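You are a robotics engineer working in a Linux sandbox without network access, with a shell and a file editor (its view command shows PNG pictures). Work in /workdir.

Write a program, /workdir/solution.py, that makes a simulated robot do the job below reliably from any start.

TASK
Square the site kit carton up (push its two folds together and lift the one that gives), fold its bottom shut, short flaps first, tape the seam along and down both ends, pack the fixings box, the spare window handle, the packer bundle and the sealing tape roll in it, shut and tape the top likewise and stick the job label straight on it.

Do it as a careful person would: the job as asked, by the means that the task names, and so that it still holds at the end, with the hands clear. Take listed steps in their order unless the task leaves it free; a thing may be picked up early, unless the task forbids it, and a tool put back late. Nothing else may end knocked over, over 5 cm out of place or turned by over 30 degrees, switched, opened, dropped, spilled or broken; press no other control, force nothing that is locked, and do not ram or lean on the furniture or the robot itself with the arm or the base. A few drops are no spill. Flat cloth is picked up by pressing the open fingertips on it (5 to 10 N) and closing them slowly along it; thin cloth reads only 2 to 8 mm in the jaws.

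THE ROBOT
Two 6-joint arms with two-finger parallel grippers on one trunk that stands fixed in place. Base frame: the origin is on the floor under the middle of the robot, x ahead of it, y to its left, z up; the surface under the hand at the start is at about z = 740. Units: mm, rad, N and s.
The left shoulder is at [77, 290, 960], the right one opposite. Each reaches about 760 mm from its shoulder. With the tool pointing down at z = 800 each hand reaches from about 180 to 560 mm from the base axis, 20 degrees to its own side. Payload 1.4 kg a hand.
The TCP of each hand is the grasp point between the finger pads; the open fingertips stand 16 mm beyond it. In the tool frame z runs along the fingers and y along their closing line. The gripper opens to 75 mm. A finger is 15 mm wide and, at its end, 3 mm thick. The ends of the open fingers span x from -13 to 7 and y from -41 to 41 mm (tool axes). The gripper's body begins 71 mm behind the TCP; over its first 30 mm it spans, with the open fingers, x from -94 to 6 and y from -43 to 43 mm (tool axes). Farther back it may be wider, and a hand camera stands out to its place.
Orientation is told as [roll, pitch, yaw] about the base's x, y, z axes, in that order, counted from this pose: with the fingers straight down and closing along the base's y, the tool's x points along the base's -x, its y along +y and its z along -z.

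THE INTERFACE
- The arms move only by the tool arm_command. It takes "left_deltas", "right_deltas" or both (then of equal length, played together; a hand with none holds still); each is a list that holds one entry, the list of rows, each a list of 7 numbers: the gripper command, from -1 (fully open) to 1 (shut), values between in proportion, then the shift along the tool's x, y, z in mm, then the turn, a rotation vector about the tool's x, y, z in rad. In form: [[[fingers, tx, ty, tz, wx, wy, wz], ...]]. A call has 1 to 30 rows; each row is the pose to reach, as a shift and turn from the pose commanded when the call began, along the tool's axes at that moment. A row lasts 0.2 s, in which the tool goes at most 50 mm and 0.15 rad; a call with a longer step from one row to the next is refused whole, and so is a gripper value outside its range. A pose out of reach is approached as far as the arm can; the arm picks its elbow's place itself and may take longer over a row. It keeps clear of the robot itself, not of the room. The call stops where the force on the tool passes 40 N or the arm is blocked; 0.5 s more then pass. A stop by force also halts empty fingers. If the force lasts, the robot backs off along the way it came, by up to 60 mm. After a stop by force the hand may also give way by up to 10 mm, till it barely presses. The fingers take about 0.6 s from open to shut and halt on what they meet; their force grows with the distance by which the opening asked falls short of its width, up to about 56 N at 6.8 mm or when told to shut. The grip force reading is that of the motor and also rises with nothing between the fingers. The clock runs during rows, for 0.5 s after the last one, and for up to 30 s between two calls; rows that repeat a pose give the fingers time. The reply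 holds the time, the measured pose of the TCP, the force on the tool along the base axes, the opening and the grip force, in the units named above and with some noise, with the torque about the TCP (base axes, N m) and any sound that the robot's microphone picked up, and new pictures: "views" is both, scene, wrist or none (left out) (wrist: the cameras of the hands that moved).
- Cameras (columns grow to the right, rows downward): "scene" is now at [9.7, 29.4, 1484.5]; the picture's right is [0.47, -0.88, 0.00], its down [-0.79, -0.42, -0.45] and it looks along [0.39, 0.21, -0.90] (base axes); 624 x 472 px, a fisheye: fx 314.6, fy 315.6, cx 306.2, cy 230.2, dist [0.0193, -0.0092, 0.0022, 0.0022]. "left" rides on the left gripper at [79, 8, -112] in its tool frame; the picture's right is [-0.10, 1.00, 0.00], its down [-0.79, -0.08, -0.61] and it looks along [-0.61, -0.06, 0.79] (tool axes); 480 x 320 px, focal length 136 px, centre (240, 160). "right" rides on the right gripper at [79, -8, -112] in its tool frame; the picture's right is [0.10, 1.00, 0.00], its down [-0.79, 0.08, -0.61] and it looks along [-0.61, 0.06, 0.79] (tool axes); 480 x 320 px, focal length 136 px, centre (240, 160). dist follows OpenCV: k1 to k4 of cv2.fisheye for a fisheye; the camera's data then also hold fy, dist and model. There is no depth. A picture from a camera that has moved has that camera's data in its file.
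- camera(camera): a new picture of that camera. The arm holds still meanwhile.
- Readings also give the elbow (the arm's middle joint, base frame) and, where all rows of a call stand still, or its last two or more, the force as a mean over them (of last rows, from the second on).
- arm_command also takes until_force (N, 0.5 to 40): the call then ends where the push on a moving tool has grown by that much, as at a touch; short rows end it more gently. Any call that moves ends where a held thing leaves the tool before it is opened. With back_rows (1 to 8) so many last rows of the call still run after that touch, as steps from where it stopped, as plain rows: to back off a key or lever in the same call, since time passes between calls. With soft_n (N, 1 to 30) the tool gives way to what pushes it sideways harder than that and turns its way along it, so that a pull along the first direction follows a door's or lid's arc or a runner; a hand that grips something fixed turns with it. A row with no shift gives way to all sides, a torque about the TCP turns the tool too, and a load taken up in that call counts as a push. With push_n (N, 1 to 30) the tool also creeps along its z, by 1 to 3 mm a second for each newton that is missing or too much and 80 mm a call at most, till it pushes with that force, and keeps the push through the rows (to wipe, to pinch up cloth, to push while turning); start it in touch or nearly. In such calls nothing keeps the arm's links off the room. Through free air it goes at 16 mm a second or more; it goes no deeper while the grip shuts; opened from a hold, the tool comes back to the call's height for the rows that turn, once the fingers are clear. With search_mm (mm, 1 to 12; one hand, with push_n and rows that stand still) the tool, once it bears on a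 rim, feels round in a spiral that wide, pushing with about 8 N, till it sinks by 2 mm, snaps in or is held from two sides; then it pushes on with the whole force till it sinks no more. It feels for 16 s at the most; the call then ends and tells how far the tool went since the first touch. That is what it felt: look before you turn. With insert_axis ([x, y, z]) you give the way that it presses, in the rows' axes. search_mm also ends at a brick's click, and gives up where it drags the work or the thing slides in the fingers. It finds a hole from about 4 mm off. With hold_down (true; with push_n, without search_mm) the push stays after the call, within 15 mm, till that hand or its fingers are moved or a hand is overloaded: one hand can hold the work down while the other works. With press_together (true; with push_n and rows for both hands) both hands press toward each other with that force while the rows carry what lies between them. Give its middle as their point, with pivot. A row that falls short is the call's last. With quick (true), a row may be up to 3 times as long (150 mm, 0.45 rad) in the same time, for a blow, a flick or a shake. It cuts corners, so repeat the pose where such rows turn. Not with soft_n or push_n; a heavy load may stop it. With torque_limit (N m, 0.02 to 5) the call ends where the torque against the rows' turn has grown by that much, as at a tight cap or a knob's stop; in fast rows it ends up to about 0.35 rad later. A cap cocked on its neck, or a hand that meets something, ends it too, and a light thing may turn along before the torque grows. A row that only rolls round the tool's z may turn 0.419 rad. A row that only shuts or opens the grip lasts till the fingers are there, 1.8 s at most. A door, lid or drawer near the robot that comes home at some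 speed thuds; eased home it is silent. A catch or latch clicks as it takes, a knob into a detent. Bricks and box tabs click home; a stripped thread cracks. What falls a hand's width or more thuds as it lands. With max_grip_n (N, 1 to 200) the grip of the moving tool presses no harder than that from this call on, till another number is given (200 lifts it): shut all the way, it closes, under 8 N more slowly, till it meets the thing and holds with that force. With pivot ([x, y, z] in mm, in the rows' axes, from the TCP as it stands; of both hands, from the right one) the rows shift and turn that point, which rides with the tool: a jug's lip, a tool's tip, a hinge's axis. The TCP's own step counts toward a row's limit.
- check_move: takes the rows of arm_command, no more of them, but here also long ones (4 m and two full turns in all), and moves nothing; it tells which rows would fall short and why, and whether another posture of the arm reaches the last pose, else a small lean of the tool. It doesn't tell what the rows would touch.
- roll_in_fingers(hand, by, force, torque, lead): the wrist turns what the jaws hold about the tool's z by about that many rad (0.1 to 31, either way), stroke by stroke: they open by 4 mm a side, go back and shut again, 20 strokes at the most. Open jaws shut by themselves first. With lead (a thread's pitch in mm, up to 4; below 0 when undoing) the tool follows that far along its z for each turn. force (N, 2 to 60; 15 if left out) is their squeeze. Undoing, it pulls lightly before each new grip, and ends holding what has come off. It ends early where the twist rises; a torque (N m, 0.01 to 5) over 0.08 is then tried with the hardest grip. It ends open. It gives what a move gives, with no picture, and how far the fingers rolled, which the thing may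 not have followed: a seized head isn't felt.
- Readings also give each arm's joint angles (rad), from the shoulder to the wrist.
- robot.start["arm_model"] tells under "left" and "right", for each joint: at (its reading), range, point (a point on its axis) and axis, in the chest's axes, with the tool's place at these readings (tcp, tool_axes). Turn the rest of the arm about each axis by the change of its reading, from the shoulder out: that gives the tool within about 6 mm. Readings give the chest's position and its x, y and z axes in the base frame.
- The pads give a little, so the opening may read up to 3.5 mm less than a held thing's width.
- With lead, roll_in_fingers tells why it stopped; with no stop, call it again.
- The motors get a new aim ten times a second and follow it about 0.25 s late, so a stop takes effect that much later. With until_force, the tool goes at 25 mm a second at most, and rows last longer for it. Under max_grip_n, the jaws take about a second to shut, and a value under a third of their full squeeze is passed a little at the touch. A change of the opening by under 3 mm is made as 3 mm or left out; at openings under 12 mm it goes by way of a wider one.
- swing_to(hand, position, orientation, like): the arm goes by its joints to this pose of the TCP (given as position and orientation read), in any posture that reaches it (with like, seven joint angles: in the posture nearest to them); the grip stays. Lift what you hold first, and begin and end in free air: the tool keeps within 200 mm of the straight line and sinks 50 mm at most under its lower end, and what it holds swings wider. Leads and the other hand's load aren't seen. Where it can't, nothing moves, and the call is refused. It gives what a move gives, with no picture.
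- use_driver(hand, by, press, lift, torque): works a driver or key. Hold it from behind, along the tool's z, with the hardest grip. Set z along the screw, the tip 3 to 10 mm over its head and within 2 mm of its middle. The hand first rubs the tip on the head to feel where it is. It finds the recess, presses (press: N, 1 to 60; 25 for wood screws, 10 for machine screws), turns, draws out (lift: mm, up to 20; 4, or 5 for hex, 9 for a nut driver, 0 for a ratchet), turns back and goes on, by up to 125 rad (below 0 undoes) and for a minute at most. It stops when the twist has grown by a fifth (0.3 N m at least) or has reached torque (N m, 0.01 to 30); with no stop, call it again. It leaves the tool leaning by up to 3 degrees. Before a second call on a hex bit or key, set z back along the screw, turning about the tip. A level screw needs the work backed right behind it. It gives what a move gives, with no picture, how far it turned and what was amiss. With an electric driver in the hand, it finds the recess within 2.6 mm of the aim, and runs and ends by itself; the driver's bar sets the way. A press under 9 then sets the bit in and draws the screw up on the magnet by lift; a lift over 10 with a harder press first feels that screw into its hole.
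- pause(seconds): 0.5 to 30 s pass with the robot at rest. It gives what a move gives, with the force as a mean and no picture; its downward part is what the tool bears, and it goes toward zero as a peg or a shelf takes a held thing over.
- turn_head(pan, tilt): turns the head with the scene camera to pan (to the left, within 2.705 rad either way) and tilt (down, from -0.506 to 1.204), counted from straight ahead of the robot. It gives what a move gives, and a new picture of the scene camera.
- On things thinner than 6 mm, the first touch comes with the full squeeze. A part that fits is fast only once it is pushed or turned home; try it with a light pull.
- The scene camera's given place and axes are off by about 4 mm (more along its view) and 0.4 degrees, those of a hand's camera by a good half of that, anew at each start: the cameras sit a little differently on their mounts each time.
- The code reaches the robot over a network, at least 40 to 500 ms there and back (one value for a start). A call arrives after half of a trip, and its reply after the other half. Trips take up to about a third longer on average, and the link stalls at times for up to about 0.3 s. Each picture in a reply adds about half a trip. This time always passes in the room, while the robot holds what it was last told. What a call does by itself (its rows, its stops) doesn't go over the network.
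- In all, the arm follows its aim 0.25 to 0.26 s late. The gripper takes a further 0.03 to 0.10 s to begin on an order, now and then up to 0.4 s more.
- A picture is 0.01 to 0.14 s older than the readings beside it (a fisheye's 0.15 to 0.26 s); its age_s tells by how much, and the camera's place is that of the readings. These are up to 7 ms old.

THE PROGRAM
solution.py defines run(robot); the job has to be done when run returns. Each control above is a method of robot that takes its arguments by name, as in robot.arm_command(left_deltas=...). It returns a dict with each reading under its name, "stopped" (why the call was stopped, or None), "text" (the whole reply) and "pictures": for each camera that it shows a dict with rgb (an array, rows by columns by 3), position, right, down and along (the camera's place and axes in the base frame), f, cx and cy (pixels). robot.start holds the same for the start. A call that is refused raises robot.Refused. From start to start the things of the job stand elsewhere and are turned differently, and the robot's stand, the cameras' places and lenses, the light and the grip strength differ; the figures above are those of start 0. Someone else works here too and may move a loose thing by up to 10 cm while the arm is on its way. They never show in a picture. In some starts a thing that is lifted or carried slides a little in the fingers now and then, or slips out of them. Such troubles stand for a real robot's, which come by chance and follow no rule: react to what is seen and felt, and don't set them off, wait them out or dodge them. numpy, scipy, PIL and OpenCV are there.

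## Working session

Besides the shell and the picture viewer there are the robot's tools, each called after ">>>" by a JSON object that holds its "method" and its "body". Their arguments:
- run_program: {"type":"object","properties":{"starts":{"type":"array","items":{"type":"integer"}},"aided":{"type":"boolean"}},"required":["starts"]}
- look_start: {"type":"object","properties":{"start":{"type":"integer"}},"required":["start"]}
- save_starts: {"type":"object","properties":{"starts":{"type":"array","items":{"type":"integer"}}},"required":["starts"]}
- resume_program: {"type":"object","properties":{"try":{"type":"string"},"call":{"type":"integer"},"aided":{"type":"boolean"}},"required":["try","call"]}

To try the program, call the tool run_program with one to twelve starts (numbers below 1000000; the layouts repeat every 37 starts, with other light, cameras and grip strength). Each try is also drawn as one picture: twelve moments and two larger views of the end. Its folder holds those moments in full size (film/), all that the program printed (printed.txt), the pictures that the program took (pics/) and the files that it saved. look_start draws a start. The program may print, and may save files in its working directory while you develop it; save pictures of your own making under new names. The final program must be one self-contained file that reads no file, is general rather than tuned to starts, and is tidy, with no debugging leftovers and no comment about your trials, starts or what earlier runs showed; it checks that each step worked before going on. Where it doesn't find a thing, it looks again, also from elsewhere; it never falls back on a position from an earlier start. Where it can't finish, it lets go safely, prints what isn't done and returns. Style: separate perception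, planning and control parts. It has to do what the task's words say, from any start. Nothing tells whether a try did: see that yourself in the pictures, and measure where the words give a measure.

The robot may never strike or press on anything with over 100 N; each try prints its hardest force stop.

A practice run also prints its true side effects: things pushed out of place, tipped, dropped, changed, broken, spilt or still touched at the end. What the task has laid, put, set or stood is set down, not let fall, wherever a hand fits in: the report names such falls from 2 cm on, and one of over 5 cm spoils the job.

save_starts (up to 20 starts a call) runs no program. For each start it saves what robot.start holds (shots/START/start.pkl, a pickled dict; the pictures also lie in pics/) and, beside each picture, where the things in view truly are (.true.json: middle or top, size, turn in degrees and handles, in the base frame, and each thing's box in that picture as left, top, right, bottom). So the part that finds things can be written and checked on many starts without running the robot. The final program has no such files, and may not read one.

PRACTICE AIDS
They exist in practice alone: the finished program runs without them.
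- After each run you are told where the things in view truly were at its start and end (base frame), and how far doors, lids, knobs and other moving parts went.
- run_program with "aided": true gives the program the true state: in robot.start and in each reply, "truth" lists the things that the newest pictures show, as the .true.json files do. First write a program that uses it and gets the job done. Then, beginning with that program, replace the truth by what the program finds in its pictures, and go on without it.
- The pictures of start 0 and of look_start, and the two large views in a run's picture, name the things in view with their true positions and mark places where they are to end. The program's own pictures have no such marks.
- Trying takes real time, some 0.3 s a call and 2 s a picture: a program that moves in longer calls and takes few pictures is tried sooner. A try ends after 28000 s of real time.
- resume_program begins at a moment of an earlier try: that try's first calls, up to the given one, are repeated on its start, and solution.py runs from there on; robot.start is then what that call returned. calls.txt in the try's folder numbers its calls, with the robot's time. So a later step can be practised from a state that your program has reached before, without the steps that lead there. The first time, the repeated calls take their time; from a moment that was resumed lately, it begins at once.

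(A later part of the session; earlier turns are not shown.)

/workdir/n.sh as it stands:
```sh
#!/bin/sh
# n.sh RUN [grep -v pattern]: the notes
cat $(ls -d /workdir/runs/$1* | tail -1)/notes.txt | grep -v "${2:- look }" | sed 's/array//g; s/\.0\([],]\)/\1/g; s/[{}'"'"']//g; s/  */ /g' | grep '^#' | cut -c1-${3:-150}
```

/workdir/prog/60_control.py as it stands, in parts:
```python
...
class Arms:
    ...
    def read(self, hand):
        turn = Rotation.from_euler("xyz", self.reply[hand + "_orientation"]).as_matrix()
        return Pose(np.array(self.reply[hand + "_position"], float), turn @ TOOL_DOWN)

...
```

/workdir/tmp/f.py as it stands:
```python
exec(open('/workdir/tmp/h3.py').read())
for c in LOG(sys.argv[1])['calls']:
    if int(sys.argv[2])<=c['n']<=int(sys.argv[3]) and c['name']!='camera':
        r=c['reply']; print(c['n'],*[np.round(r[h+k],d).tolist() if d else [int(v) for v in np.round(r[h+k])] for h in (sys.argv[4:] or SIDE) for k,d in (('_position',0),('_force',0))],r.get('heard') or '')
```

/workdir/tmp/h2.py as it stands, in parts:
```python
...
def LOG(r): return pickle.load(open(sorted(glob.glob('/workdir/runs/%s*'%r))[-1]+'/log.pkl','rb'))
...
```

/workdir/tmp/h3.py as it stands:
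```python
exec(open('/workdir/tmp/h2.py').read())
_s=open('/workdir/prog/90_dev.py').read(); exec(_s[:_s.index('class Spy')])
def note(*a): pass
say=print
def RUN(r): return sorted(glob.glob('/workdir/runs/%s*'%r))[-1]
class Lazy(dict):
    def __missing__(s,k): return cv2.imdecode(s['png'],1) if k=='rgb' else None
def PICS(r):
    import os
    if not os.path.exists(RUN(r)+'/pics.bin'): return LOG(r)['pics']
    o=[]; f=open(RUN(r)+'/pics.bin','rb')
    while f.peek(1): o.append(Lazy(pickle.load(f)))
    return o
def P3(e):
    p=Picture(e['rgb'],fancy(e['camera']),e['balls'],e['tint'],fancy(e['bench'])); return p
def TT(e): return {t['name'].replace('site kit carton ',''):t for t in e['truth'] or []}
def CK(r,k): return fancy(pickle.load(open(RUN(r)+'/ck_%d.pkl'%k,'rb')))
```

```bash
cd /workdir && cat prog/45_moves.py
```

```text
# --------------------------------------------------------------------------------------
# Planning: how the hands work on the things
# --------------------------------------------------------------------------------------

NO_FORCE = np.zeros(3)


class Aim(namedtuple("Aim", "pose force at", defaults=[NO_FORCE, None])):
    """A pose of the tool in which it pushes with a force at a point, by default at the TCP."""

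    @property
    def point(self):
        return self.pose.p if self.at is None else self.at

    def shifted(self, by):
        return Aim(Pose(self.pose.p + by, self.pose.R), self.force, self.point + by)


def touching(frame, place, along, closing, force=NO_FORCE, contact=FINGERTIP):
    """The aim that brings a point of the tool to a place; all but that point are in the frame."""
    R, at = frame.R @ tool_axes(along, closing), point(frame, *place)
    return Aim(Pose(at - R @ contact, R), frame.R @ force, at)


def both(aim, values):
    """A path for each hand, with one aim for each of the values."""
    return {hand: [aim(hand, value) for value in values] for hand in SIDE}


# Squaring up: the left fingertips stop the fold that stays, the right ones lift the other.

FLAT_FOLDS = {"left": -LENGTH / 2 * X, "right": (LENGTH / 2 + WIDTH) * X}


def at_fold(hand, frame, place, push=0.0, down=0.0):
    s = SIDE[hand]
    return touching(frame, place, leaning(35 if s > 0 else -12, 6), -X, (s * push, 0, -down))


def before_fold(hand, lying):
    angle = 0 if hand == "left" or is_flat(lying) else lying.angles[0]
    aim = opening_up(hand, lying.frame, FLAT_FOLDS[hand] - 22 * SIDE[hand] * X, angle)
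    return Aim(raised(aim.pose, 0 if angle else 50))


def opening_up(hand, frame, start, angle, harder=0.0):
    """The aim when the walls stand at an angle; start is where the fingertips met their fold.
    Against a harder push the left fingertips brace themselves on the bench."""
    def by_angle(*pairs):
        return np.interp(angle, pairs[::2], pairs[1::2])

    wall, normal = np.array([cos(angle), 0, sin(angle)]), np.array([-sin(angle), 0, cos(angle)])
    force = by_angle(0, 1, 55, 4) * normal - by_angle(0, 16, 10, 15, 30, 9, 60, 6, 105, 5, 145, 2) * wall
    if hand == "right":
        return touching(frame, start + WIDTH * (wall - X),
                        leaning(by_angle(30, -12, 100, 25), by_angle(30, 6, 100, 24)), -X,
                        force - harder * unit(LENGTH * X + WIDTH * wall),
                        FINGERTIP + by_angle(20, 0, 70, 20) * np.array([0, 0.42, -1]))
    return touching(frame, start + max(angle - 100, 0) * np.array([-4, 0, 2.5]),
                    leaning(by_angle(40, 35, 90, 50), 7), -X,
                    (harder / 3 - force[0], 0, -4 - harder) if angle <= 100 else NO_FORCE)


# Moving the open carton, which a squeeze would skew: the left hand pinches a long bottom flap,
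# turned in the flap's plane. A lying carton is tipped over its far edge, which stays on the bench
# but for the middle of the way; with little room behind, it is drawn nearer from the start.
# A hand that can't come level with the flap starts at a slant.

FlapHold = namedtuple("FlapHold", "carton spot side turn slant drawn")
TIPPED = (0, 0.25, 0.75, 1), (90, 60, 22, 0)  # degrees still to go, at some shares of the way


def tipped_by_the_flap(hold, share):
    """At a share of the way: the frame in the carton's middle, its level axes, and the degrees to go."""
    start, lying = hold.carton.spot, hold.carton.kind is LYING
    if lying:
        start = Spot(*point(hold.carton.frame, WIDTH * cos(hold.carton.angles[0]), TO_FLAP_EDGES + TO_SIDE, 0)[:2],
                     start.yaw)
    to_go = np.interp(share, *TIPPED) * lying
    nearer, across = (between(start, hold.spot, np.interp(share, during, (0, 1)))
                      for during in ((0 if hold.drawn else 0.3, 0.6), (0.36, 0.69)))
    level = pose_of(across._replace(x=nearer.x), TABLE + np.interp(share, (0.25, 0.35, 0.65, 0.75), (0, 25, 25, 0)))
    middle = point(level, *about_x(to_go) @ (0, TO_SIDE, TO_FLAP_EDGES) - TO_SIDE * Y)
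    return Pose(middle, level.R @ about_x(to_go)), level.R, to_go


def by_the_flap(hold, share, back=0.0, weight=0.0):
    """The aim at a share of the way from where the carton lies or stands to standing at the spot."""
    middle, level, to_go = tipped_by_the_flap(hold, share)
    slanted = level @ about_x(min(to_go, 90 - hold.slant))
    pinched = point(middle, 0, hold.side * (WIDTH + CARD) / 2, HEIGHT / 2 + FLAP - 20)
    return Aim(Pose(pinched + back * slanted @ UP, slanted @ tool_axes(leaning(hold.turn, 0), Y)),
               weight * UP, middle.p)


# Turning over and carrying: the carton hangs between the two shut grippers' tips and swings
# about them. A pivot is a frame between the tips, with its y axis towards the left hand.

Hold = namedtuple("Hold", "start end half lift sweep pitches", defaults=[0.0, None])
CARTON_WEIGHT, SQUEEZE = 2.0, 8.5
SWEEP = 60.0  # how far the tools pitch along with a carton that swings


def clamping(hand, pivot, half, pitch, squeeze=0.0, bear=0.0):
    s = SIDE[hand]
    return touching(pivot, s * half * Y, (cos(pitch), -0.85 * s, -sin(pitch)), Y, (0, -s * squeeze, bear))


def pivot_on_its_way(hold, share):
    top = hold.end.p[2] + hold.lift
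    pivot = blend(hold.start, hold.end, np.interp(share, (0.1 if hold.sweep else 0.14, 0.75), (0, 1)))
    pivot.p[2] = np.interp(share, (0, 0.5 if hold.sweep else 0.15, 0.75, 1),
                           (hold.start.p[2], top, top, hold.end.p[2]))
    return pivot


def swinging(hand, hold, share, squeeze=0.0):
    """The aim at a share of the way from lifting the carton to setting it down."""
    pitch = hold.pitches[hand] + np.interp(share, (0.1, 0.7), (0, hold.sweep))
    return clamping(hand, pivot_on_its_way(hold, share), hold.half, pitch, squeeze,
                    np.interp(share, (0, 0.1, 0.9, 1), (0, 1, 1, -1)) * CARTON_WEIGHT / 2 * (squeeze > 0))


def carton_on_its_way(carton, hold, share):
    """The box that the carton fills at a share of the way, with either kind of hold."""
    if isinstance(hold, FlapHold):
        middle = tipped_by_the_flap(hold, share)[0]
        return Box(middle.p, middle.R, np.array([TO_END, TO_SIDE, TO_FLAP_EDGES]))
    box, (p, R) = carton.boxes()[0], pivot_on_its_way(hold, share)
    swung = Pose(p, R @ about_y(min(180 * share, 90) if hold.sweep else 0))
    return Box(*compose(swung, seen_from(hold.start, Pose(box.centre, box.axes))), box.half)


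def beside(hand, hold, at_end=False):
    """A fingertip's width from the carton, before the hold or after it."""
    return clamping(hand, hold[at_end], hold.half + 28, hold.pitches[hand] + at_end * hold.sweep)


def pivot_in(thing, place, turn=0.0):
    return compose(thing.frame, Pose(np.array(place, float), about_z(turn)))


BALANCE = 12.0  # from the walls' middle towards the open flaps, once the bottom is shut


def tipping_on_end(carton, spot):
    return Hold(pivot_in(carton, (-70, 0, TO_FLAP_EDGES - BALANCE)),
                pivot_in(Thing(ON_END, spot), (-BALANCE, 0, TO_END + 70)),
                TO_SIDE, 41.0, SWEEP)


def tipping_upright(carton, spot):
    lever = BALANCE + 32
    return Hold(pivot_in(carton, (-lever, 0, TO_END)), pose_of(spot, TABLE + TO_SHUT_FACE + lever),
                TO_SIDE, 68.0, SWEEP)


def carrying(carton, spot, by_ends=False, lift=10.0):
    """The upright carton, which may be packed, is slid."""
    place = (-BALANCE, 0, TO_END + 30) if carton.kind is ON_END else (0, 0, WALL_MIDDLE[carton.kind] + 25)
    turn = 90 if by_ends else 0
    return Hold(pivot_in(carton, place, turn), pivot_in(carton.moved(spot), place, turn),
                TO_END if by_ends else TO_SIDE, 0.0 if carton.kind is UPRIGHT else lift)


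# Folding the flaps, both of a pair at once so that the pushes cancel out.

OVERBEND = {UPSIDE_DOWN: 150.0, UPRIGHT: 142.0}  # the short flaps spring back by two fifths of this


def on_short_flap(hand, carton, angle, push=0.0, gap=0.0):
    """The open tube stands across, so that the pads' ends can push: they don't slide, which
    would let it skew. Later the left hand has the near flap, the right hand the far one."""
    end, share = -SIDE[hand] * X, min(angle / 135, 1)
    along, face = flap_axes(end, angle)
    place = (LENGTH / 2 * end + (SHORT_HINGE - HEIGHT / 2) * UP + (CARD + 1.5 + gap) * face
             + (np.interp(angle, (45, 120), (58, 47)) - gap * np.interp(angle, (40, 90), (0, 0.8))) * along)
    if carton.kind is UPSIDE_DOWN:
        tilt = np.interp(angle, (0, 60, 150), (38, 30, 12))
        return touching(rim(carton), place - 28 * Y, leaning(SIDE[hand] * tilt, 5), -X, -push * face)
    if hand == "left":
        return touching(rim(carton), place, leaning(40 - 23 * share, 0), Y, -push * face,
                        (-9, 0, 16))
    return touching(rim(carton), place + 22 * min(2 * share, 1) * Y, leaning(-10 * share, 35 - 11 * share),
                    heading(180 + 45 * share), -push * face)


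# A long flap's new crease is stiff and then gives way suddenly, so that the carton would slide
# off between two pushes. Each is first broken by a hand that pinches the flap and bears down.

Crease = namedtuple("Crease", "hand side turn")
CREASED, CREASE_REST, LONG_FLAP_REST = 48.0, 22.0, 53.0


def creasing(crease, carton, angle, back=0.0, down=0.0):
    along, face = flap_axes(crease.side * Y, angle)
    place = crease.side * WIDTH / 2 * Y + CARD / 2 * face + (FLAP - 20 + back) * along
    aim = touching(rim(carton), place, sin(crease.turn) * X - cos(crease.turn) * along,
                   crease.side * face, contact=np.zeros(3))
    return Aim(aim.pose, -down * UP, rim(carton).p)


def on_long_flap(hand, carton, angle, push=0.0, gap=0.0):
    side = SIDE[hand] * Y
    along, face = flap_axes(side, angle)
    place = WIDTH / 2 * side - 10 * X + (CARD + 1.5 + gap) * face + np.interp(angle, (30, 90), (58, 55)) * along
    return touching(rim(carton), place, leaning(20, -SIDE[hand] * 35), Y, -push * face)


def astride_seam(carton, up=0.0, down=0.0):
    """The left hand's open fingertips, one on each long flap."""
    return touching(rim(carton), (0, 0, CARD + up), leaning(45, 0), Y, -down * UP, (5, 0, 16))


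def beside_seam(carton, up=0.0, down=0.0):
    return touching(rim(carton), (0, 52, CARD + up), leaning(10, -50), Y, -down * UP)


# Taping: the gun's roller runs up the far end, along the seam and down the near end.

ROLLER, ROLLER_RADIUS = np.array([141.5, -50.5, 29.0]), 12.0
TAPING_GRASP = Pose(np.array([-55.0, -16.5, 26.0]), tool_axes(leaning(15, 0), -Y))


def with_roller(carton, place, slope, force=NO_FORCE):
    """The roller's middle at a place in the rim's frame, the handle at a slope above the seam."""
    nose = np.array([cos(slope), 0, -sin(slope)])
    gun = np.array([nose, cross(-Y, nose), -Y]).T
    tool = compose(Pose(np.array(place, float) - gun @ ROLLER, gun), TAPING_GRASP)
    return Aim(compose(rim(carton), tool), rim(carton).R @ force, point(rim(carton), *place))


def seam_slope(x):
    return float(np.interp(x, (-55, 78), (43, 84)))


# Picking things up. For each: its width, where it may be gripped along it, the middle of its
# section there, how far the fingertips stay above its base, how far the jaws may lean, the hardest
# grip that it takes, and its weight.

Grip = namedtuple("Grip", "width xs y z above lean force weight")
GRIPS = {FIXINGS: Grip(50.0, (0, -18, 18, -36, 36), 0.0, 16.0, 7.0, 16.0, 20.0, 1.5),
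         HANDLE: Grip(13.0, (18, 36, 52), -7.0, 9.0, 3.0, 24.0, 45.0, 1.5),
         BUNDLE: Grip(29.0, (0, -18, 18, -34, 34), 0.0, 12.0, 7.0, 18.0, 25.0, 0.6),
         ROLL: Grip(54.0, (0,), 0.0, 10.0, 6.0, 0.0, 18.0, 0.4),
         GUN: Grip(23.0, (-62,), -16.5, 29.0, 10.0, 45.0, 200.0, 5.3)}
HOVER = 60.0


def lean_of(pose):
    """The sine of the angle between the jaws' closing line and the level."""
    return abs(pose.R[2, 1])


def is_slid(kind, grasp):
    """The gun would swing in a leaning grip, so then it stays on the bench."""
    return kind is GUN and lean_of(grasp) > 0.1


def jaws_for(kind, grasp):
    return min(GRIPS[kind].width + 22 + 30 * lean_of(grasp), WIDE_OPEN)


def above(pose, height):
    """Over a pose. Low down, leaning jaws back off so that what lies between them stays clear.
    High up, a tool that points straight down is pitched out to spare the wrist."""
    if height <= HOVER:
        way = UP - pose.R[2, 1] * pose.R[:, 1]
        return Pose(pose.p + height * way / way[2], pose.R)
    pitch = np.interp(height, (HOVER, 150), (0, 16)) if abs(pose.R[2, 0]) < 0.1 else 0
    return Pose(pose.p + height * UP, pose.R @ about_y(-pitch))


@functools.cache
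def grasps(kind, loose=False):
    """Poses of the tool in a thing's frame, the most upright and central first. Loose ones
    reach farther, but the thing may shift as the jaws close."""
    grip, found = GRIPS[kind], []
    tilts = (0, -15, 15, -30, 30, -45, 45, -60, 60) if loose else (0, -9, 9, -18, 18, -28, 28, -40, 40)
    leans = np.linspace(-grip.lean, grip.lean, 2 * math.ceil(grip.lean / 12) + 1) if loose else (0,)
    for tilt, lean in sorted(itertools.product(tilts, leans), key=lambda pair: abs(pair[0]) + 3 * abs(pair[1])):
        for x, turn in itertools.product(grip.xs, (0, 180)):
            R = about_x(lean) @ about_y(tilt) @ about_z(turn) @ TOOL_DOWN
            tips = np.array([(edge, side * (grip.width / 2 + 5), 16) for edge in (-13, 7) for side in (-1, 1)])
            z = grip.above - (tips @ R[2]).min()
            found.append(Pose(np.array([x, grip.y - (z - grip.z) * sin(lean) / cos(lean), z]), R))
    other_parts = Thing(kind, Spot(0, 0, 0)).boxes()[1:] if kind is GUN else []
    return [grasp for grasp in found
            if gap_to_boxes(carried_by(raised(grasp, TABLE), hand_balls(45.0)), other_parts) > -7]


# What lies in the carton has to stay below or between the swings of the short flaps. For each
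# thing: places along the carton, the place across it, the height above its floor, and the step
# across that takes it away from what it is likeliest to catch on.

FLOOR = 2 * CARD + 0.5
Berth = namedtuple("Berth", "xs across height aside")
BERTHS = {FIXINGS: Berth((0,), -32, 0, 3), HANDLE: Berth((-25, -16), 22, 0, 5),
          BUNDLE: Berth((40, 46), 46, 0, -3), ROLL: Berth((0, 8, -8), -22, 32, 4)}


def berths(carton, kind):
    """Frames for setting a thing down, tipped so that the gripper leans away from the flap."""
    xs, across, height, _ = BERTHS[kind]
    return [compose(carton.frame, Pose(np.array([x, across, FLOOR + height + GRIPS[kind].width / 2 * sin(lean)]),
                                       about_x(math.copysign(lean, across))))
            for lean in ((0,) if kind is HANDLE else (8, 12, 16)) for x in xs]


# Dragging: shut fingertips press on a thing, pitched away from the shoulder, and slide it.

Press = namedtuple("Press", "hand place pitch roll")


def pressing_on(press, spot, up=0.0, down=0.0):
    place = point(pose_of(spot), *press.place) + up * UP
    out = heading(bearing(place - shoulder(press.hand)))
    return touching(BASE, place, sin(press.pitch) * out - cos(press.pitch) * UP, press.roll * out, -down * UP)


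def press_places(thing, spot):
    """Where hands may press on a thing: both on the lying carton, so that it can be turned."""
    if thing.kind is GUN:
        return [{hand: (31.5, 7, 55)} for hand in ("right", "left")]
    if thing.kind is not LYING:
        grip, top = GRIPS[thing.kind], max(points[:, 2].max() for _, points in thing.kind.build())
        return [{hand: (x, grip.y, top)} for hand in SIDE for x in grip.xs]
    if not is_flat(thing):
        middle = np.mean(folds(thing.angles[0])[1::2], axis=0) + CARD * UP
        return [{hand: middle - SIDE[hand] * half * X for hand in SIDE} for half in (85, 65)]
    yaw, middle = (thing.spot.yaw + spot.yaw) / 2, np.array([WIDTH / 2, 0, 2 * CARD])
    return [{hand: np.clip(middle + SIDE[hand] * half * heading(90 - yaw + skew) - nearer * heading(-yaw),
                           (-95, -105, 0), (245, 105, 9)) for hand in SIDE}
            for half, nearer, skew in ((125, 0, 0), (150, 20, 0), (165, 40, 10), (165, 40, 25), (125, 40, -20))]


# Labelling: one hand pinches the label's free end and lays it, the other presses it on.

Pinch = namedtuple("Pinch", "hand turn roll place")
LABEL_PEEL = ((0, 0, 10), (0, 16, 10), (7, 46, 10), (7, 96, 10))  # along, up, tilt
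LABEL_LAY = ((9, 80, 5), (9, 45, 5), (6, 30, 12), (2, 16, 20), (0, 8, 26))


def label_frame(feeder):
    return pose_of(feeder.spot, TABLE + FEEDER_HEIGHT)


# On either long flap, half way along it, and either way round, in the rim's frame.
LABEL_PLACES = [Pose(np.array([0, y, CARD]), about_z(yaw)) for y in (33, -33) for yaw in (0, 180)]


def pinching(pinch, frame, x, up, tilt, back=0.0):
    """The jaws above and below the free end of a label that would lie in that frame."""
    along = cos(tilt) * heading(pinch.turn) - sin(tilt) * UP
    place = np.array([x - LABEL_LENGTH / 2 - 4, -22 * sin(pinch.turn), up]) - back * along
    return touching(frame, place, along, pinch.roll * UP, contact=np.zeros(3))


def on_label(hand, carton, label, x, up=0.0, down=0.0):
    place = rim(carton).R.T @ (point(label, x, 0, up) - rim(carton).p)
    return touching(rim(carton), place, leaning(8, -35 * SIDE[hand]), Y, -down * UP)
```

```bash
cd /workdir && cat prog/60_control.py
```

```text
# --------------------------------------------------------------------------------------
# Control
# --------------------------------------------------------------------------------------

Load = namedtuple("Load", "weight centre balls")  # what a hand carries, in its tool's axes
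NOTHING = Load(0.0, np.zeros(3), np.zeros((0, 4)))
Shortfall = namedtuple("Shortfall", "row why mm rad")


def expect(holds, complaint):
    if not holds:
        raise Trouble(complaint)


def paced(start, goal, step, turn):
    """Rows that take the hands from some poses to others, in steps and turns no longer than these."""
    count = math.ceil(max(max(np.linalg.norm(goal[hand].p - start[hand].p) / step,
                              np.linalg.norm(turn_between(start[hand].R, goal[hand].R)) / turn, 1)
                          for hand in goal))
    return [{hand: blend(start[hand], goal[hand], n / count) for hand in goal} for n in range(1, count + 1)]


def shortfalls(reply):
    found = {hand: re.search(r"row (\d+): ([^;]*); short by ([\d.]+) mm and ([\d.]+) rad", str(reply[key]))
             for hand in SIDE for key in reply if f"{hand} hand out of reach" in key}
    return {hand: Shortfall(int(match[1]), match[2], float(match[3]), float(match[4]))
            for hand, match in found.items() if match}


def stopped_at(start, goal, short):
    """Where a hand is left on its way from one row to the next."""
    whole = np.linalg.norm(goal.p - start.p) + 200 * np.linalg.norm(turn_between(start.R, goal.R))
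    return blend(goal, start, min(1.0, (short.mm + 200 * short.rad) / max(whole, 1.0)))


class Arms:
    """Moves the hands to true poses, making up for their errors and for their softness."""

    def __init__(self, robot):
        self.robot = robot
        self.reply = robot.start
        self.calibration = {hand: Calibration.of(np.zeros(15)) for hand in SIDE}
        self.told = {hand: self.read(hand) for hand in SIDE}
        self.asked = {hand: min(self.opening(hand), WIDE_OPEN) for hand in SIDE}
        self.load = dict.fromkeys(SIDE, NOTHING)
        self.trim = {hand: np.zeros(3) for hand in SIDE}
        self.unsure = set(SIDE)  # hands whose commanded pose is not known exactly
        self.heard = ""

    def read(self, hand):
        turn = Rotation.from_euler("xyz", self.reply[hand + "_orientation"]).as_matrix()
        return Pose(np.array(self.reply[hand + "_position"], float), turn @ TOOL_DOWN)

    def opening(self, hand):
        return float(self.reply[hand + "_opening"])

    def joints(self, hand):
        return inverse(hand, self.read(hand))

    def pose(self, hand):
        return self.calibration[hand].tool(hand, self.joints(hand))

    def tip(self, hand):
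        return point(self.pose(hand), *FINGERTIP)

    def on_tool(self, hand):
        return np.vstack([self.load[hand].balls, hand_balls(max(self.opening(hand), 0.0))])

    def balls(self, hand):
        return arm_balls(hand, inverse(hand, self.pose(hand)), self.on_tool(hand))

    def sag(self, hand, pose):
        weight, centre, _ = self.load[hand]
        return give(hand, inverse(hand, pose), point(pose, *centre)) @ (weight * UP)

    def felt(self, hand, at):
        """The force that the tool puts on something at a point, from how its joints give way."""
        pose = self.pose(hand)
        bent = inverse(hand, self.told[hand]) - self.joints(hand) - self.sag(hand, pose)
        return np.linalg.lstsq(give(hand, inverse(hand, pose), at) / FRICTION[:, None],
                               bent / FRICTION, rcond=None)[0]

    def order(self, hand, aim):
        """The pose to command for an aim. If it lay too far off, the arm would count as blocked."""
        q = self.calibration[hand].readings(hand, Pose(aim.pose.p + self.trim[hand], aim.pose.R))
        bend = give(hand, inverse(hand, aim.pose), aim.point) @ aim.force
        lag = np.linalg.norm(forward(hand, q + bend).p - forward(hand, q).p)
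        bend *= min(1.0, (45 + 4.2 * np.linalg.norm(aim.force)) / max(lag, 1.0))
        return forward(hand, within_limits(q + self.sag(hand, aim.pose) + bend))

    def row(self, hand, pose):
        p, R = self.told[hand]
        return [1 - 2 * self.asked[hand] / WIDE_OPEN, *(R.T @ (pose.p - p)).tolist(),
                *turn_between(R, pose.R).tolist()]

    def play(self, rows, **options):
        """A row that falls short ends its call. If that is by little, the rest are played on."""
        while rows:
            rows = [dict(self.told), *(row for last, goal in zip([self.told, *rows], rows)
                                       for row in paced(last, goal, 48.0, 0.145))]
            self.reply = self.robot.arm_command(**options, **{
                hand + "_deltas": [[self.row(hand, row[hand]) for row in rows[1:31]]] for hand in rows[1]})
            self.heard += " " + str(self.reply.get("heard") or "")
            if self.reply["stopped"]:
                self.told, self.unsure = {hand: self.read(hand) for hand in SIDE}, set(SIDE)
                raise Trouble(self.reply["stopped"])
            shorts = shortfalls(self.reply)
            last = min((short.row for short in shorts.values()), default=len(rows[1:31]))
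            self.told.update(rows[last])
            for hand, short in shorts.items():
                note('short',hand,short)
                self.told[hand] = stopped_at(rows[last - 1][hand], rows[last][hand], short)
                self.unsure.add(hand)
            for hand, short in shorts.items():
                expect(short.mm < 20 and short.rad < 0.1, f"the {hand} hand falls short ({short.why})")
            rows = rows[last + 1:]

    def move(self, step=20.0, turn=0.1, stay=0, **paths):
        """Takes each hand through its list of aims, in straight lines and in step with the other."""
        last, rows = self.told, []
        for k in range(max(len(path) for path in paths.values())):
            goal = {hand: self.order(hand, path[min(k, len(path) - 1)]) for hand, path in paths.items()}
            rows += [{hand: reachable(hand, pose) for hand, pose in row.items()}
                     for row in paced(last, goal, step, turn)]
            last = goal
        self.play(rows + rows[-1:] * stay)

    def reached(self, hand, aim):
        """Where the point of the tool is that the aim is about."""
        return point(self.pose(hand), *aim.pose.R.T @ (aim.point - aim.pose.p))

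    def settle(self, hand, aim, tries=4, tolerance=1.5, against=None, step=6.0):
        """Goes to an aim and trims out what friction leaves, but not along the way it pushes."""
        against = unit(aim.force) if aim.force.any() else against
        for _ in range(tries):
            self.move(step, 0.05, 1, **{hand: [aim]})
            miss = aim.point - self.reached(hand, aim)
            if against is not None:
                miss -= (miss @ against) * against
            if np.linalg.norm(miss) < tolerance:
                break
            self.trim[hand] = np.clip(self.trim[hand] + np.clip(0.6 * miss, -6, 6), -25, 25)
        return self.reached(hand, aim)

    def feel(self, hand, aim, way, far, step=4.0):
        """Steps from an aim along a way until the tool, once under way, no longer follows.
        Gives where that is."""
        last, gains = self.reached(hand, aim), []
        for distance in np.arange(8, far + 20, step):
            here = self.settle(hand, aim.shifted(distance * way), 1, 0.0, way)
            gains.append((here - last) @ way / step)
            if max(gains[-2:]) < 0.3 and max(gains) > 0.6:
                return here
            last = here
        raise Trouble(f"the {hand} hand feels nothing where it should")

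    def wait(self, seconds):
        self.reply = self.robot.pause(seconds=seconds)

    def relax(self):
        """Stops pushing."""
        for hand in SIDE:
            self.trim[hand] = np.zeros(3)
        self.move(8.0, **{hand: [Aim(self.pose(hand))] for hand in SIDE})

    def back_off(self, hand):
        """Draws a hand back along its fingers and a little up, as far as it can go."""
        p, R = self.pose(hand)
        with contextlib.suppress(Trouble):
            self.move(8.0, **{hand: [Aim(Pose(p + up * UP - back * R[:, 2], R)) for up, back in ((15, 5), (20, 45))]})

    def fingers(self, force=200.0, **openings):
        if any(abs(self.asked[hand] - opening) > 1 for hand, opening in openings.items()):
            self.asked.update(openings)
            self.play([{hand: self.told[hand] for hand in openings}] * 7, max_grip_n=force)

    def travel(self, hand, goal, boxes):
        """Goes by the joints to a pose, keeping clear of the boxes and of the other arm."""
        self.trim[hand] = np.zeros(3)
        if hand in self.unsure:
            with contextlib.suppress(self.robot.Refused):
                self.swing(hand, self.pose(hand))
        here = within_limits(inverse(hand, self.pose(hand)))
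        ways = (route(hand, here, within_limits(inverse(hand, goal)), self.on_tool(hand), boxes,
                      self.balls(OTHER[hand]), margin) for margin in (30.0, 18.0, 10.0))
        way = next(filter(None, ways), None)
        expect(way, f"the {hand} hand finds no free way")
        path = []
        for q in way:
            count = int(np.abs(q - here).max() / 0.11) + 2
            shares = [*np.linspace(0, 1, count + 1)[1:-1], 1 - 0.4 / count, 1]
            path += [Aim(forward(hand, here + (q - here) * share)) for share in shares]
            here = q
        self.move(25.0 if self.load[hand].weight else 45.0, 0.14, 1, **{hand: path})

    def swing(self, hand, goal):
        """Lets the robot find the way, which also makes the commanded pose known exactly."""
        pose = self.order(hand, Aim(goal))
        self.reply = self.robot.swing_to(
            hand=hand, position=pose.p.tolist(), like=np.insert(inverse(hand, pose), 2, 0.0).tolist(),
            orientation=Rotation.from_matrix(pose.R @ TOOL_DOWN).as_euler("xyz").tolist())
        self.told[hand] = pose
        self.unsure.discard(hand)

    def at_rest(self, hand):
        return np.linalg.norm(self.pose(hand).p - resting(hand).p) < 40

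    def rest(self, boxes, hands=tuple(SIDE)):
        for hand in hands:
            if not self.at_rest(hand):
                self.travel(hand, resting(hand), boxes)


class Eyes:
    """Takes pictures, with the cameras' places set right."""

    AHEAD = -0.12

    def __init__(self, robot, arms):
        self.robot, self.arms = robot, arms
        self.tints, self.pan, self.head_error, self.bench = {}, None, BASE, None

    def take(self, name):
        data = self.robot.camera(camera=name)["pictures"][name]
        camera = Camera.of(data)
        balls = np.vstack([self.arms.balls(hand) for hand in SIDE])
        given = camera.pose
        if name in SIDE:
            camera.pose = compose(compose(self.arms.pose(name), seen_from(self.arms.read(name), given)),
                                  self.arms.calibration[name].mount)
        away = np.linalg.norm(balls[:, :3] - camera.pose.p, axis=1) > balls[:, 3] + 60
        picture = Picture(data["rgb"], camera, balls[away], self.tints.get(name), self.bench)
        self.tints[name] = picture.tint
        return picture, given

    def wrist(self, hand):
        return self.take(hand)[0]

    def sighting(self, hand):
        picture, given = self.take(hand)
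        return picture, self.arms.joints(hand), seen_from(self.arms.read(hand), given)

    def head(self, pan=AHEAD):
        if pan != self.pan:
            self.robot.turn_head(pan=pan, tilt=1.05)
            self.pan = pan
        picture, given = self.take("scene")
        picture.camera = picture.camera.at(compose(given, self.head_error))
        return picture

    def find_bench(self):
        """Finds the bench, and by it the head camera's error."""
        self.head_error, self.bench = BASE, None
        for pan in (self.AHEAD, -0.5, 0.3):
            picture = self.head(pan)
            given = picture.camera.pose
            bench, fit = fit_bench(picture)
            if fits(fit):
                self.head_error, self.bench = seen_from(given, picture.camera.pose), bench
                return bench
        raise Trouble("the bench is not seen")
```

```bash
cd /workdir && ./n.sh 088_start503 find 200 | awk -F'[# ]' '$2>=585 && $2<=630' | grep -v find | cut -c1-220; python3 tmp/f.py 088_start503 600 626 | cut -c1-220
```

```text
#585 look [(leaf, [883, -371, 6]), (cart, [390, -23, -20]), (labe, [669, -55, 9]), (pack, [502, 299, -0]), (seal, [393, 198, -8]), (tape, [384, -664, 31])]
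#586 look [(leaf, [883, -371, 6]), (cart, [389, -23, -20]), (labe, [669, -55, 9]), (pack, [502, 299, -0]), (seal, [394, 197, -8]), (tape, [385, -664, 31])]
#589 confirm packer bundle left [-5.1 -2.1 -0.1] 0.88 57
#596 grip packer bundle 28.10 [-0.1 -0.5 -0.8]
#600 confirm carton [ 0. 0. -0.1] [-0. -1.9 3.1 1.5] 1.00 89
#608 caught [ 4.3 -3.8 15.8]
#617 set 28.10 [-3.1 -4.2 13.6]
#619 == 10 pack the packer bundle cpu 0.91 clock 1467.60
#622 look [(leaf, [883, -371, 6]), (cart, [384, -17, -18]), (labe, [670, -55, 9]), (seal, [394, 198, -8]), (tape, [385, -664, 31])]
#623 look [(leaf, [883, -371, 6]), (cart, [383, -17, -18]), (labe, [670, -55, 9]), (seal, [394, 198, -8]), (tape, [384, -664, 31])]
#626 confirm sealing tape roll left [-0.4 -0.3 -0. ] 1.00 56
601 [461, -13, 968] [1, 0, 0] [125, -576, 1012] [1, 0, 0] 
602 [462, -14, 967] [0, -1, 1] [125, -576, 1012] [0, 0, -1] 
603 [462, -14, 967] [-2, 0, 1] [125, -576, 1012] [0, 0, 0] 
604 [466, -21, 799] [0, 0, 0] [125, -576, 1012] [0, 0, 0] 
605 [466, -20, 799] [1, -1, 3] [125, -576, 1012] [0, 0, 0] 
606 [468, -20, 797] [0, -1, 4] [125, -576, 1012] [0, -1, 0] 
607 [468, -20, 795] [0, 0, 7] [125, -576, 1012] [0, 0, 0] 
608 [468, -20, 793] [2, -1, 9] [125, -576, 1012] [0, 0, 0] 
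609 [446, 0, 910] [0, 1, -2] [125, -576, 1012] [1, 1, -1] 
610 [451, -3, 953] [1, -2, 0] [125, -576, 1012] [0, 0, 0] 
611 [457, -9, 972] [-1, 2, -1] [125, -576, 1012] [0, 0, 0] 
612 [459, -13, 968] [-2, 3, -2] [125, -576, 1012] [0, 0, 0] 
613 [461, -19, 796] [-1, 0, 2] [125, -576, 1012] [0, 0, 0] 
614 [461, -19, 796] [-1, 0, 1] [125, -576, 1012] [0, 0, -1] 
615 [461, -20, 793] [-4, 1, 8] [125, -576, 1012] [0, 1, 0] 
616 [461, -20, 792] [-4, 2, 10] [125, -576, 1012] [0, 1, 0] 
617 [460, -20, 791] [-4, 2, 12] [125, -576, 1012] [0, 1, 0] 
618 [459, -16, 779] [-2, 0, 6] [125, -576, 1012] [-1, 0, -1] 
619 [461, -15, 949] [-2, 2, -3] [125, -576, 1012] [1, 0, 0] 
620 [149, 582, 1008] [2, 3, 1] [125, -576, 1012] [0, 0, 0] 
621 [122, 577, 1010] [0, 2, 1] [125, -576, 1012] [0, 0, 0] 
624 [122, 576, 1010] [2, 2, 1] [125, -576, 1012] [0, 0, 0] thud
625 [398, 196, 826] [2, -1, -1] [125, -576, 1012] [0, 1, 0] 
```

```bash
cd /workdir && cat tmp/f.py tmp/v.py tmp/h3.py | head -120; cat prog/30_things.py
```

```text
exec(open('/workdir/tmp/h3.py').read())
for c in LOG(sys.argv[1])['calls']:
    if int(sys.argv[2])<=c['n']<=int(sys.argv[3]) and c['name']!='camera':
        r=c['reply']; print(c['n'],*[np.round(r[h+k],d).tolist() if d else [int(v) for v in np.round(r[h+k])] for h in (sys.argv[4:] or SIDE) for k,d in (('_position',0),('_force',0))],r.get('heard') or '')
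exec(open('/workdir/tmp/h3.py').read())
# v.py RUN sel [cols scale crop]
r=sys.argv[1]; P=PICS(r); sel=eval('P[%s]'%sys.argv[2]) if ':' in sys.argv[2] else [e for e in P if str(e['n']) in sys.argv[2].split(',')]
cols=int(sys.argv[3]) if len(sys.argv)>3 else 4; S=float(sys.argv[4]) if len(sys.argv)>4 else 1.2
x0,y0,x1,y1=map(int,(sys.argv[5] if len(sys.argv)>5 else '170,90,450,330').split(','))
ims=[]
for e in sel:
    T=TT(e); c=T.get('site kit carton')
    print(e['n'],e['cam'][0],c and (c['centre'],c['yaw'],c.get('tilt')),' '.join('%s=%s'%(''.join(w[0] for w in k.split()),t['now']) for k,t in T.items() if 'now' in t))
    im=e['rgb'][y0:y1,x0:x1] if e['cam']=='scene' else cv2.resize(e['rgb'],(x1-x0,(x1-x0)*2//3),interpolation=cv2.INTER_AREA)
    ims.append(text(cv2.resize(np.ascontiguousarray(im),None,fx=S,fy=S,interpolation=cv2.INTER_CUBIC),str(e['n'])))
save(ims,cols)
exec(open('/workdir/tmp/h2.py').read())
_s=open('/workdir/prog/90_dev.py').read(); exec(_s[:_s.index('class Spy')])
def note(*a): pass
say=print
def RUN(r): return sorted(glob.glob('/workdir/runs/%s*'%r))[-1]
class Lazy(dict):
    def __missing__(s,k): return cv2.imdecode(s['png'],1) if k=='rgb' else None
def PICS(r):
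    import os
    if not os.path.exists(RUN(r)+'/pics.bin'): return LOG(r)['pics']
    o=[]; f=open(RUN(r)+'/pics.bin','rb')
    while f.peek(1): o.append(Lazy(pickle.load(f)))
    return o
def P3(e):
    p=Picture(e['rgb'],fancy(e['camera']),e['balls'],e['tint'],fancy(e['bench'])); return p
def TT(e): return {t['name'].replace('site kit carton ',''):t for t in e['truth'] or []}
def CK(r,k): return fancy(pickle.load(open(RUN(r)+'/ck_%d.pkl'%k,'rb')))
# --------------------------------------------------------------------------------------
# Models of the things
# --------------------------------------------------------------------------------------

Solid = namedtuple("Solid", "colour points")  # convex
Kind = namedtuple("Kind", "name build yaws")  # build(*angles) gives its solids

ANY_WAY, EITHER_END, ROUND, FACING = range(-180, 180, 10), range(-110, 70, 10), (0,), (-6, 0, 6)

LENGTH, WIDTH, HEIGHT, FLAP, CARD = 220.0, 150.0, 96.0, 74.5, 3.5
SHORT_HINGE = 44.0  # above the middle of the walls
FEEDER_HEIGHT = 75.0
LABEL_LENGTH, LABEL_WIDTH = 114.0, 76.0


def prism(colour, outline, low, high):
    return Solid(colour, np.array([(x, y, z) for x, y in outline for z in (low, high)], float))


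def cuboid(colour, xs, ys, zs):
    return prism(colour, list(itertools.product(xs, ys)), *zs)


def drum(colour, x, y, radius, zs):
    outline = [(x + radius * cos(a), y + radius * sin(a)) for a in range(0, 360, 20)]
    return prism(colour, outline, *zs)


def rigid(name, yaws, *solids):
    return Kind(name, lambda: solids, yaws)


def folds(angle):
    """The four folds of the lying carton, from the one that stays to the one that gives."""
    rise = WIDTH * np.array([cos(angle), 0.0, sin(angle)])
    stays, below = np.array([-LENGTH / 2, 0, CARD]), np.array([LENGTH / 2, 0, CARD])
    return stays, stays + rise, below, below + rise


def lying_carton(angle):
    outward = np.array([(-1, 0, -1), (-1, 0, 1), (1, 0, -1), (1, 0, 1)]) * [sin(angle), 0, 1] * CARD
    return [Solid("warm", np.array([fold + (0, end * (HEIGHT / 2 + FLAP), 0)
                                    for fold in folds(angle) + outward for end in (-1, 1)]))]


def flap_axes(end, angle):
    """Along a flap and out of its outer face; the flap stands on the wall that faces `end`."""
    return cos(angle) * UP - sin(angle) * end, cos(angle) * end + sin(angle) * UP


def standing_carton(middle, *angles):
    """Walls with their middle at that height; flaps on the +x, -x, +y and -y wall."""
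    solids = [cuboid("warm", (-TO_END, TO_END), (-TO_SIDE, TO_SIDE), (0, middle + HEIGHT / 2))]
    for facing, angle in zip((0, 180, 90, 270), angles):
        end, across = heading(facing), heading(facing + 90)
        out, up, wide = ((LENGTH / 2, SHORT_HINGE, WIDTH / 2 - 2) if facing % 180 == 0
                         else (WIDTH / 2, HEIGHT / 2, LENGTH / 2))
        along, face = flap_axes(end, angle)
        hinge = out * end + (middle + up) * UP
        solids.append(Solid("warm", hinge + (CORNERS + (1, 0, 1))
                            @ np.array([FLAP / 2 * along, wide * across, CARD / 2 * face])))
    return solids


TO_FLAP_EDGES, TO_SHUT_FACE = HEIGHT / 2 + FLAP + 1.5, HEIGHT / 2 + CARD  # from the walls' middle
TO_END, TO_SIDE = LENGTH / 2 + CARD, WIDTH / 2 + CARD
LYING = Kind("carton", lying_carton, ANY_WAY)
UPSIDE_DOWN = Kind("carton", functools.partial(standing_carton, TO_FLAP_EDGES), EITHER_END)
ON_END = rigid("carton", range(-90, 90, 10),
               cuboid("warm", (-TO_FLAP_EDGES, TO_SHUT_FACE), (-TO_SIDE, TO_SIDE), (0, 2 * TO_END)))
UPRIGHT = Kind("carton", functools.partial(standing_carton, TO_SHUT_FACE), EITHER_END)
WALL_MIDDLE = {UPSIDE_DOWN: TO_FLAP_EDGES, UPRIGHT: TO_SHUT_FACE}
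OPEN, SHUT = (0.0,) * 4, (90.0,) * 4

FIXINGS = rigid("fixings box", EITHER_END, cuboid("warm", (-55, 55), (-25, 25), (0, 32)))
HANDLE = rigid("window handle", ANY_WAY,
               cuboid("warm", (-71, -7), (10, 20), (0, 18)),
               cuboid("warm", (-46, -31), (-6, 10), (2, 16)),
               prism("warm", [(-48, -5), (-47, -19), (60, -11), (71, -5), (58, 1)], 0, 18))
BUNDLE = rigid("packer bundle", EITHER_END, cuboid("green", (-50, 50), (-14.5, 14.5), (0, 24)))
ROLL = rigid("sealing tape roll", ROUND, drum("dark", 0, 0, 27, (0, 20)))
CONTENTS = (FIXINGS, HANDLE, BUNDLE, ROLL)
GUN = rigid("tape gun", ANY_WAY,
            cuboid("red", (-153, -28), (-28, -5), (14, 44)),
            drum("warm", 31.5, 7, 55, (5, 55)),
            drum("dark", 141.5, -50.5, 12, (4, 56)))
FEEDER = rigid("label feeder", ANY_WAY,
               cuboid("dark", (-23, 84), (-59, 59), (0, FEEDER_HEIGHT - 1)),
               cuboid("white", (-LABEL_LENGTH / 2, LABEL_LENGTH / 2),
                      (-LABEL_WIDTH / 2, LABEL_WIDTH / 2), (FEEDER_HEIGHT - 1, FEEDER_HEIGHT)))
LEAFLET = rigid("leaflet", FACING,
                cuboid("white", (-96, 96), (-210, 210), (0, 3)),
                *(Solid("white", np.array([(0.513 * z - 96 + thick, y, z) for z in heights
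                                           for y in (-210, 210) for thick in (0, 4)]))
                  for heights in itertools.pairwise((0, 45, 95, 160, 265))))
BENCH_DEPTH, BENCH_WIDTH = 691.0, 1329.0
BENCH = rigid("bench", FACING, cuboid("bench", (-BENCH_DEPTH / 2, BENCH_DEPTH / 2),
                                   (-BENCH_WIDTH / 2, BENCH_WIDTH / 2), (-0.1, 0)))


class Thing(namedtuple("Thing", "kind spot angles", defaults=[()])):
    """A thing at its place on the bench, with the angles of its folds if it has any."""

    @property
    def frame(self):
        return pose_of(self.spot)

    def solids(self):
        p, R = self.frame
        return [Solid(colour, p + points @ R.T) for colour, points in self.kind.build(*self.angles)]

    def boxes(self):
        return [block(self.frame, points.min(0), points.max(0))
                for _, points in self.kind.build(*self.angles)]

    def balls(self):
        return np.vstack([fill(box, 25.0) for box in self.boxes()])

    def moved(self, spot):
        return self._replace(spot=spot)


def rim(carton):
    """The frame in the middle of a standing carton, at the height of its long flaps' hinges."""
    return pose_of(carton.spot, TABLE + WALL_MIDDLE[carton.kind] + HEIGHT / 2)


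def is_flat(thing):
    return thing.kind is LYING and thing.angles[0] < 12


def is_square(carton):
    return carton.kind is not LYING or carton.angles[0] > 84


def uncreased(carton):
    """The sides whose long flaps still stand straight."""
    return [side for side, angle in zip((1, -1), carton.angles[2:]) if angle < 11]


def skewed(thing):
    """The lying tube with its walls leaning otherwise under the same top."""
    angles = (45.0, 60.0, 75.0, 90.0, 110.0) if thing.kind is LYING and not is_flat(thing) else ()
    return [Thing(LYING, Spot(*point(thing.frame, WIDTH * (cos(thing.angles[0]) - cos(angle)), 0, 0)[:2],
                              thing.spot.yaw), (angle,)) for angle in angles]


def reshaped(thing):
    """The other shapes that a carton may have taken: it may be skewed or toppled, and its long
    flaps, once creased, may stand otherwise."""
    pairs = [*itertools.product(*((0.0, 25.0, 53.0) if angle > 11 else (0.0,) for angle in thing.angles[2:]))]
    pairs += [] if uncreased(thing) else [SHUT[2:]]
    if thing.kind is LYING or thing.kind is UPSIDE_DOWN and max(thing.angles) < 11:
        return [Thing(UPSIDE_DOWN, thing.spot, OPEN),
                *(Thing(LYING, thing.spot, (angle,)) for angle in (2.0, 35.0, 90.0))]
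    return [thing._replace(angles=(*thing.angles[:2], *pair)) for pair in pairs if thing.angles]


def open_walls(carton):
    """The walls of the upright carton with their open flaps, as boxes."""
    top = TO_SHUT_FACE + TO_FLAP_EDGES
    return [block(carton.frame, s * np.array(low), s * np.array(high) + top * UP) for s in (-1, 1)
            for low, high in (((LENGTH / 2, -TO_SIDE, 0), (TO_END, TO_SIDE, 0)),
                              ((-TO_END, WIDTH / 2, 0), (TO_END, TO_SIDE, 0)))]


def overhang(bench, points):
    """How far points lie beyond the bench's green top; below 0 inside it."""
    local = np.abs((points - bench.frame.p) @ bench.frame.R)
    return np.maximum(local[..., 0] - BENCH_DEPTH / 2, local[..., 1] - BENCH_WIDTH / 2)
```

```bash
cd /workdir && python3 - <<'E'
exec(open('/workdir/tmp/h3.py').read())
for r in ['088_start503']:
    for c in LOG(r)['calls']:
        if 596<=c['n']<=626 and c['name']!='camera':
            x=c['reply']; print(c['n'],c['name'],x['left_opening'],x['left_gripper_force'],np.round(x['left_orientation'],2))
    for e in PICS(r):
        if 584<=e['n']<=626:
            print(e['n'],e['cam'],[(k[:10],t['centre'],t['yaw'],t.get('tilt')) for k,t in TT(e).items() if 'centre' in t and ('bundle' in k or 'handle' in k or 'fixings' in k or k=='site kit carton')])
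E
ls runs/088_start503/film
```

```text
596 arm_command 28.1 25.7 [ 0.  -0.7 -0. ]
597 arm_command 28.1 25.1 [ 0.  -0.7 -0. ]
598 arm_command 28.1 24.5 [ 0.  -0.7 -0. ]
599 arm_command 28.1 25.0 [ 0.4 -0.7 -0.6]
601 arm_command 28.1 24.8 [ 0.4 -0.7 -0.6]
602 arm_command 28.1 25.2 [ 0.4 -0.7 -0.6]
603 arm_command 28.1 25.2 [ 0.4 -0.7 -0.6]
604 arm_command 28.1 25.0 [ 0.4 -0.7 -0.6]
605 arm_command 28.1 25.3 [ 0.4 -0.7 -0.6]
606 arm_command 28.1 24.9 [ 0.4 -0.7 -0.6]
607 arm_command 28.1 25.6 [ 0.4 -0.7 -0.6]
608 arm_command 28.2 25.6 [ 0.4 -0.8 -0.6]
609 arm_command 28.1 25.6 [ 0.4 -0.6 -0.6]
610 arm_command 28.1 24.9 [ 0.4 -0.7 -0.6]
611 arm_command 28.1 25.2 [ 0.4 -0.7 -0.6]
612 arm_command 28.1 25.3 [ 0.4 -0.7 -0.6]
613 arm_command 28.1 25.0 [ 0.4 -0.7 -0.6]
614 arm_command 28.1 25.3 [ 0.4 -0.7 -0.6]
615 arm_command 28.1 25.7 [ 0.4 -0.7 -0.6]
616 arm_command 28.1 24.9 [ 0.4 -0.7 -0.6]
617 arm_command 28.1 25.1 [ 0.4 -0.7 -0.6]
618 arm_command 37.4 6.7 [ 0.4 -0.7 -0.6]
619 arm_command 37.1 5.2 [ 0.4 -0.6 -0.6]
620 arm_command 37.1 5.2 [ 0.1 -0.   1.2]
621 arm_command 37.1 5.0 [ 0.  -0.   1.3]
624 arm_command 75.0 0.1 [ 0.  -0.   1.3]
625 arm_command 75.0 0.0 [ 0.  -0.  -0.2]
585 scene []
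586 scene []
589 left []
600 scene []
622 scene []
623 scene []
626 left []
00_0s.png
01_1113s.png
02_1395s.png
03_1635s.png
04_1867s.png
05_1932s.png
06_2064s.png
07_2115s.png
08_2219s.png
09_2304s.png
10_2365s.png
11_2403s.png
```

```bash
cd /workdir && grep -n "def packing" -A42 prog/50_plan.py | sed -n 1,110p; python3 tmp/v.py 088_start503 585,600,622,650 2 3.0 230,130,420,290
```

```text
231:def packing_merits(carton):
232-    for kind in CONTENTS:
233-        hand, walls = hand_balls(GRIPS[kind].width + 6), open_walls(carton)
234-        yield choose(itertools.product(grasps(kind), berths(carton, kind)), lambda way: [
235-            merit(grip_paths("left", way[1], way[0], OVER_FLAPS - way[1].p[2]), walls, hand, 7)]).merit
236-
237-
238-def finger_room(thing):
239-    grip = GRIPS[thing.kind]
240-    middle, half = np.array([grip.xs[0], grip.y, 0.0]), np.array([30, grip.width / 2 + 24, 1])
241-    return block(thing.frame, middle - half, middle + half)
242-
243-
244-def alike(thing):
245-    """The thing, turned in each way that it looks the same."""
246-    step = {ROUND: 20, EITHER_END: 180}.get(thing.kind.yaws, 360)
247-    return [thing.moved(thing.spot._replace(yaw=thing.spot.yaw + turn)) for turn in range(0, 360, step)]
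248-
249-
250-class Planner:
251-    """Chooses places, holds and grasps among the things as they were last seen."""
252-
253-    def __init__(self, bench, things, shunned=()):
254-        self.bench, self.things, self.shunned = bench, things, shunned
255-        self.front, self.left = bench.spot.x - BENCH_DEPTH / 2, bench.spot.y + BENCH_WIDTH / 2
256-
257-    def boxes(self, *but):
258-        return boxes_of(thing for name, thing in self.things.items() if name not in but)
259-
260-    def obstacles(self, *but):
261-        """What the arms must keep clear of. The label comes off at a touch, so it counts as larger."""
262-        label = self.things[FEEDER.name].boxes()[-1]
263-        return self.boxes(*but) + [label._replace(half=label.half + 8)]
264-
265-    def around(self, *but):
266-        return self.obstacles(*but) + bench_top(8)
267-
268-    def grid(self, xs, ys, yaws, first):
269-        spots = [Spot(*spot) for spot in itertools.product(xs, ys, yaws)]
270-        return sorted(spots, key=lambda spot: apart(spot, first) + 2 * abs(spot.yaw - first.yaw))
271-
272-    def standing_room(self, thing, room=30.0, inside=95.0):
273-        """Merit of a place: well within the bench's edge and clear of the other things."""
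--
371:    def packing(self, kind):
372-        """The transfer of a thing into the carton, or else to where it can be taken better."""
373-        thing = self.things[kind.name]
374-        best = self.into_carton(thing)
375-        if best.merit < 0.35:
376-            spots = self.facing_left_arm(range(int(self.front) + 30, 500, 30),
377-                                         range(min(int(self.left) - 25, 400), -120, -20))
378-            nearer = self.parking(thing, spots, lambda parked: self.into_carton(parked).merit > best.merit + 0.2, 4)
379-            best = nearer if nearer.option else best
380-        return best.option_or("no way is found to pack the " + kind.name)
381-
382-    def to_hand(self, gun):
383-        return merit(grip_paths("right", gun.frame, TAPING_GRASP, HOVER), self.around(GUN.name), hand_balls(47), 10)
384-
385-    def gun_nearer(self):
386-        gun = self.things[GUN.name]
387-        way = bearing((400 - gun.spot.x, -450 - gun.spot.y, 0))
388-        spots = [Spot(*(gun.frame.p + far * heading(way + turn))[:2], gun.spot.yaw)
389-                 for far in (130, 80) for turn in (0, 20, -20, 40, -40, 60, 80)]
390-        return first_good((self.drag(gun, spot) for spot in spots), 0.5)
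391-
392-    def gun_to_hand(self):
393-        """A transfer that lays the gun so that it can be taken for taping, even if it lands a
394-        little off, or else a drag that brings it nearer."""
395-        def suits(gun):
396-            return all(self.to_hand(gun.moved(Spot(*np.add(gun.spot, off)))) >= 1
397-                       for off in ((0, 0, 0), (16, -20, 0), (8, -8, 6), (8, -8, -6)))
398-
399-        spots = [Spot(x, y, bearing((x, y, 0) - shoulder("right")) + turn)
400-                 for x in range(int(self.front) + 50, 520, 25) for y in range(-700, -359, 25)
401-                 for turn in (75, 90, 105)]
402-        spots.sort(key=lambda spot: apart(spot, self.things[GUN.name].spot) + spot.y)
403-        best = self.parking(self.things[GUN.name], spots, suits, 25)
404-        return best if best.option else self.gun_nearer()
405-
406-    def gun_home(self, home):
407-        """A transfer to the gun's own place, or as little short of it as the arm's reach demands."""
408-        gun, out = self.things[GUN.name], bearing(pose_of(home).p - shoulder("right"))
409-        turn = np.clip(wrap(out - home.yaw), -1, 1)
410-        spots = [Spot(*(pose_of(home).p - short * heading(out))[:2], home.yaw + 0.6 * short * turn)
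411-                 for short in (0, 10, 20)]
412-        return self.transfer(gun, [pose_of(spot) for spot in spots], grasps(GUN, True), hands=("right",))
413-
--
600:    def packing_spot(self, carton):
601-        def merits(carton):
602-            yield self.standing_room(carton, 40, 62.0)
603-            yield from packing_merits(carton)
604-
605-        return self.spot_for(carton, merits, self.carton_spots((-20,), carton.spot))
606-
607-    def tipping_spot(self, carton, tipping):
608-        def merits(there):
609-            yield self.standing_room(there)
610-            yield fit_hold(tipping(there, there.spot), self.around("carton")).merit
611-
612-        return self.spot_for(carton, merits, self.carton_spots((-12, 0), carton.spot))
613-
614-    def tip_on_end(self, carton):
615-        def onward(on_end):
616-            yield fit_hold(tipping_upright(on_end, on_end.spot), self.around("carton")).merit
617-
618-        spot = self.tipping_spot(carton, tipping_on_end)
619-        if spot != carton.spot:
620-            return self.carry(carton, spot)
621-        spots = self.carton_spots((-12, 0), Spot(420, carton.spot.y / 2, -12))[:90]
585 s None 
600 s None 
622 s None 
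650 s None 
```

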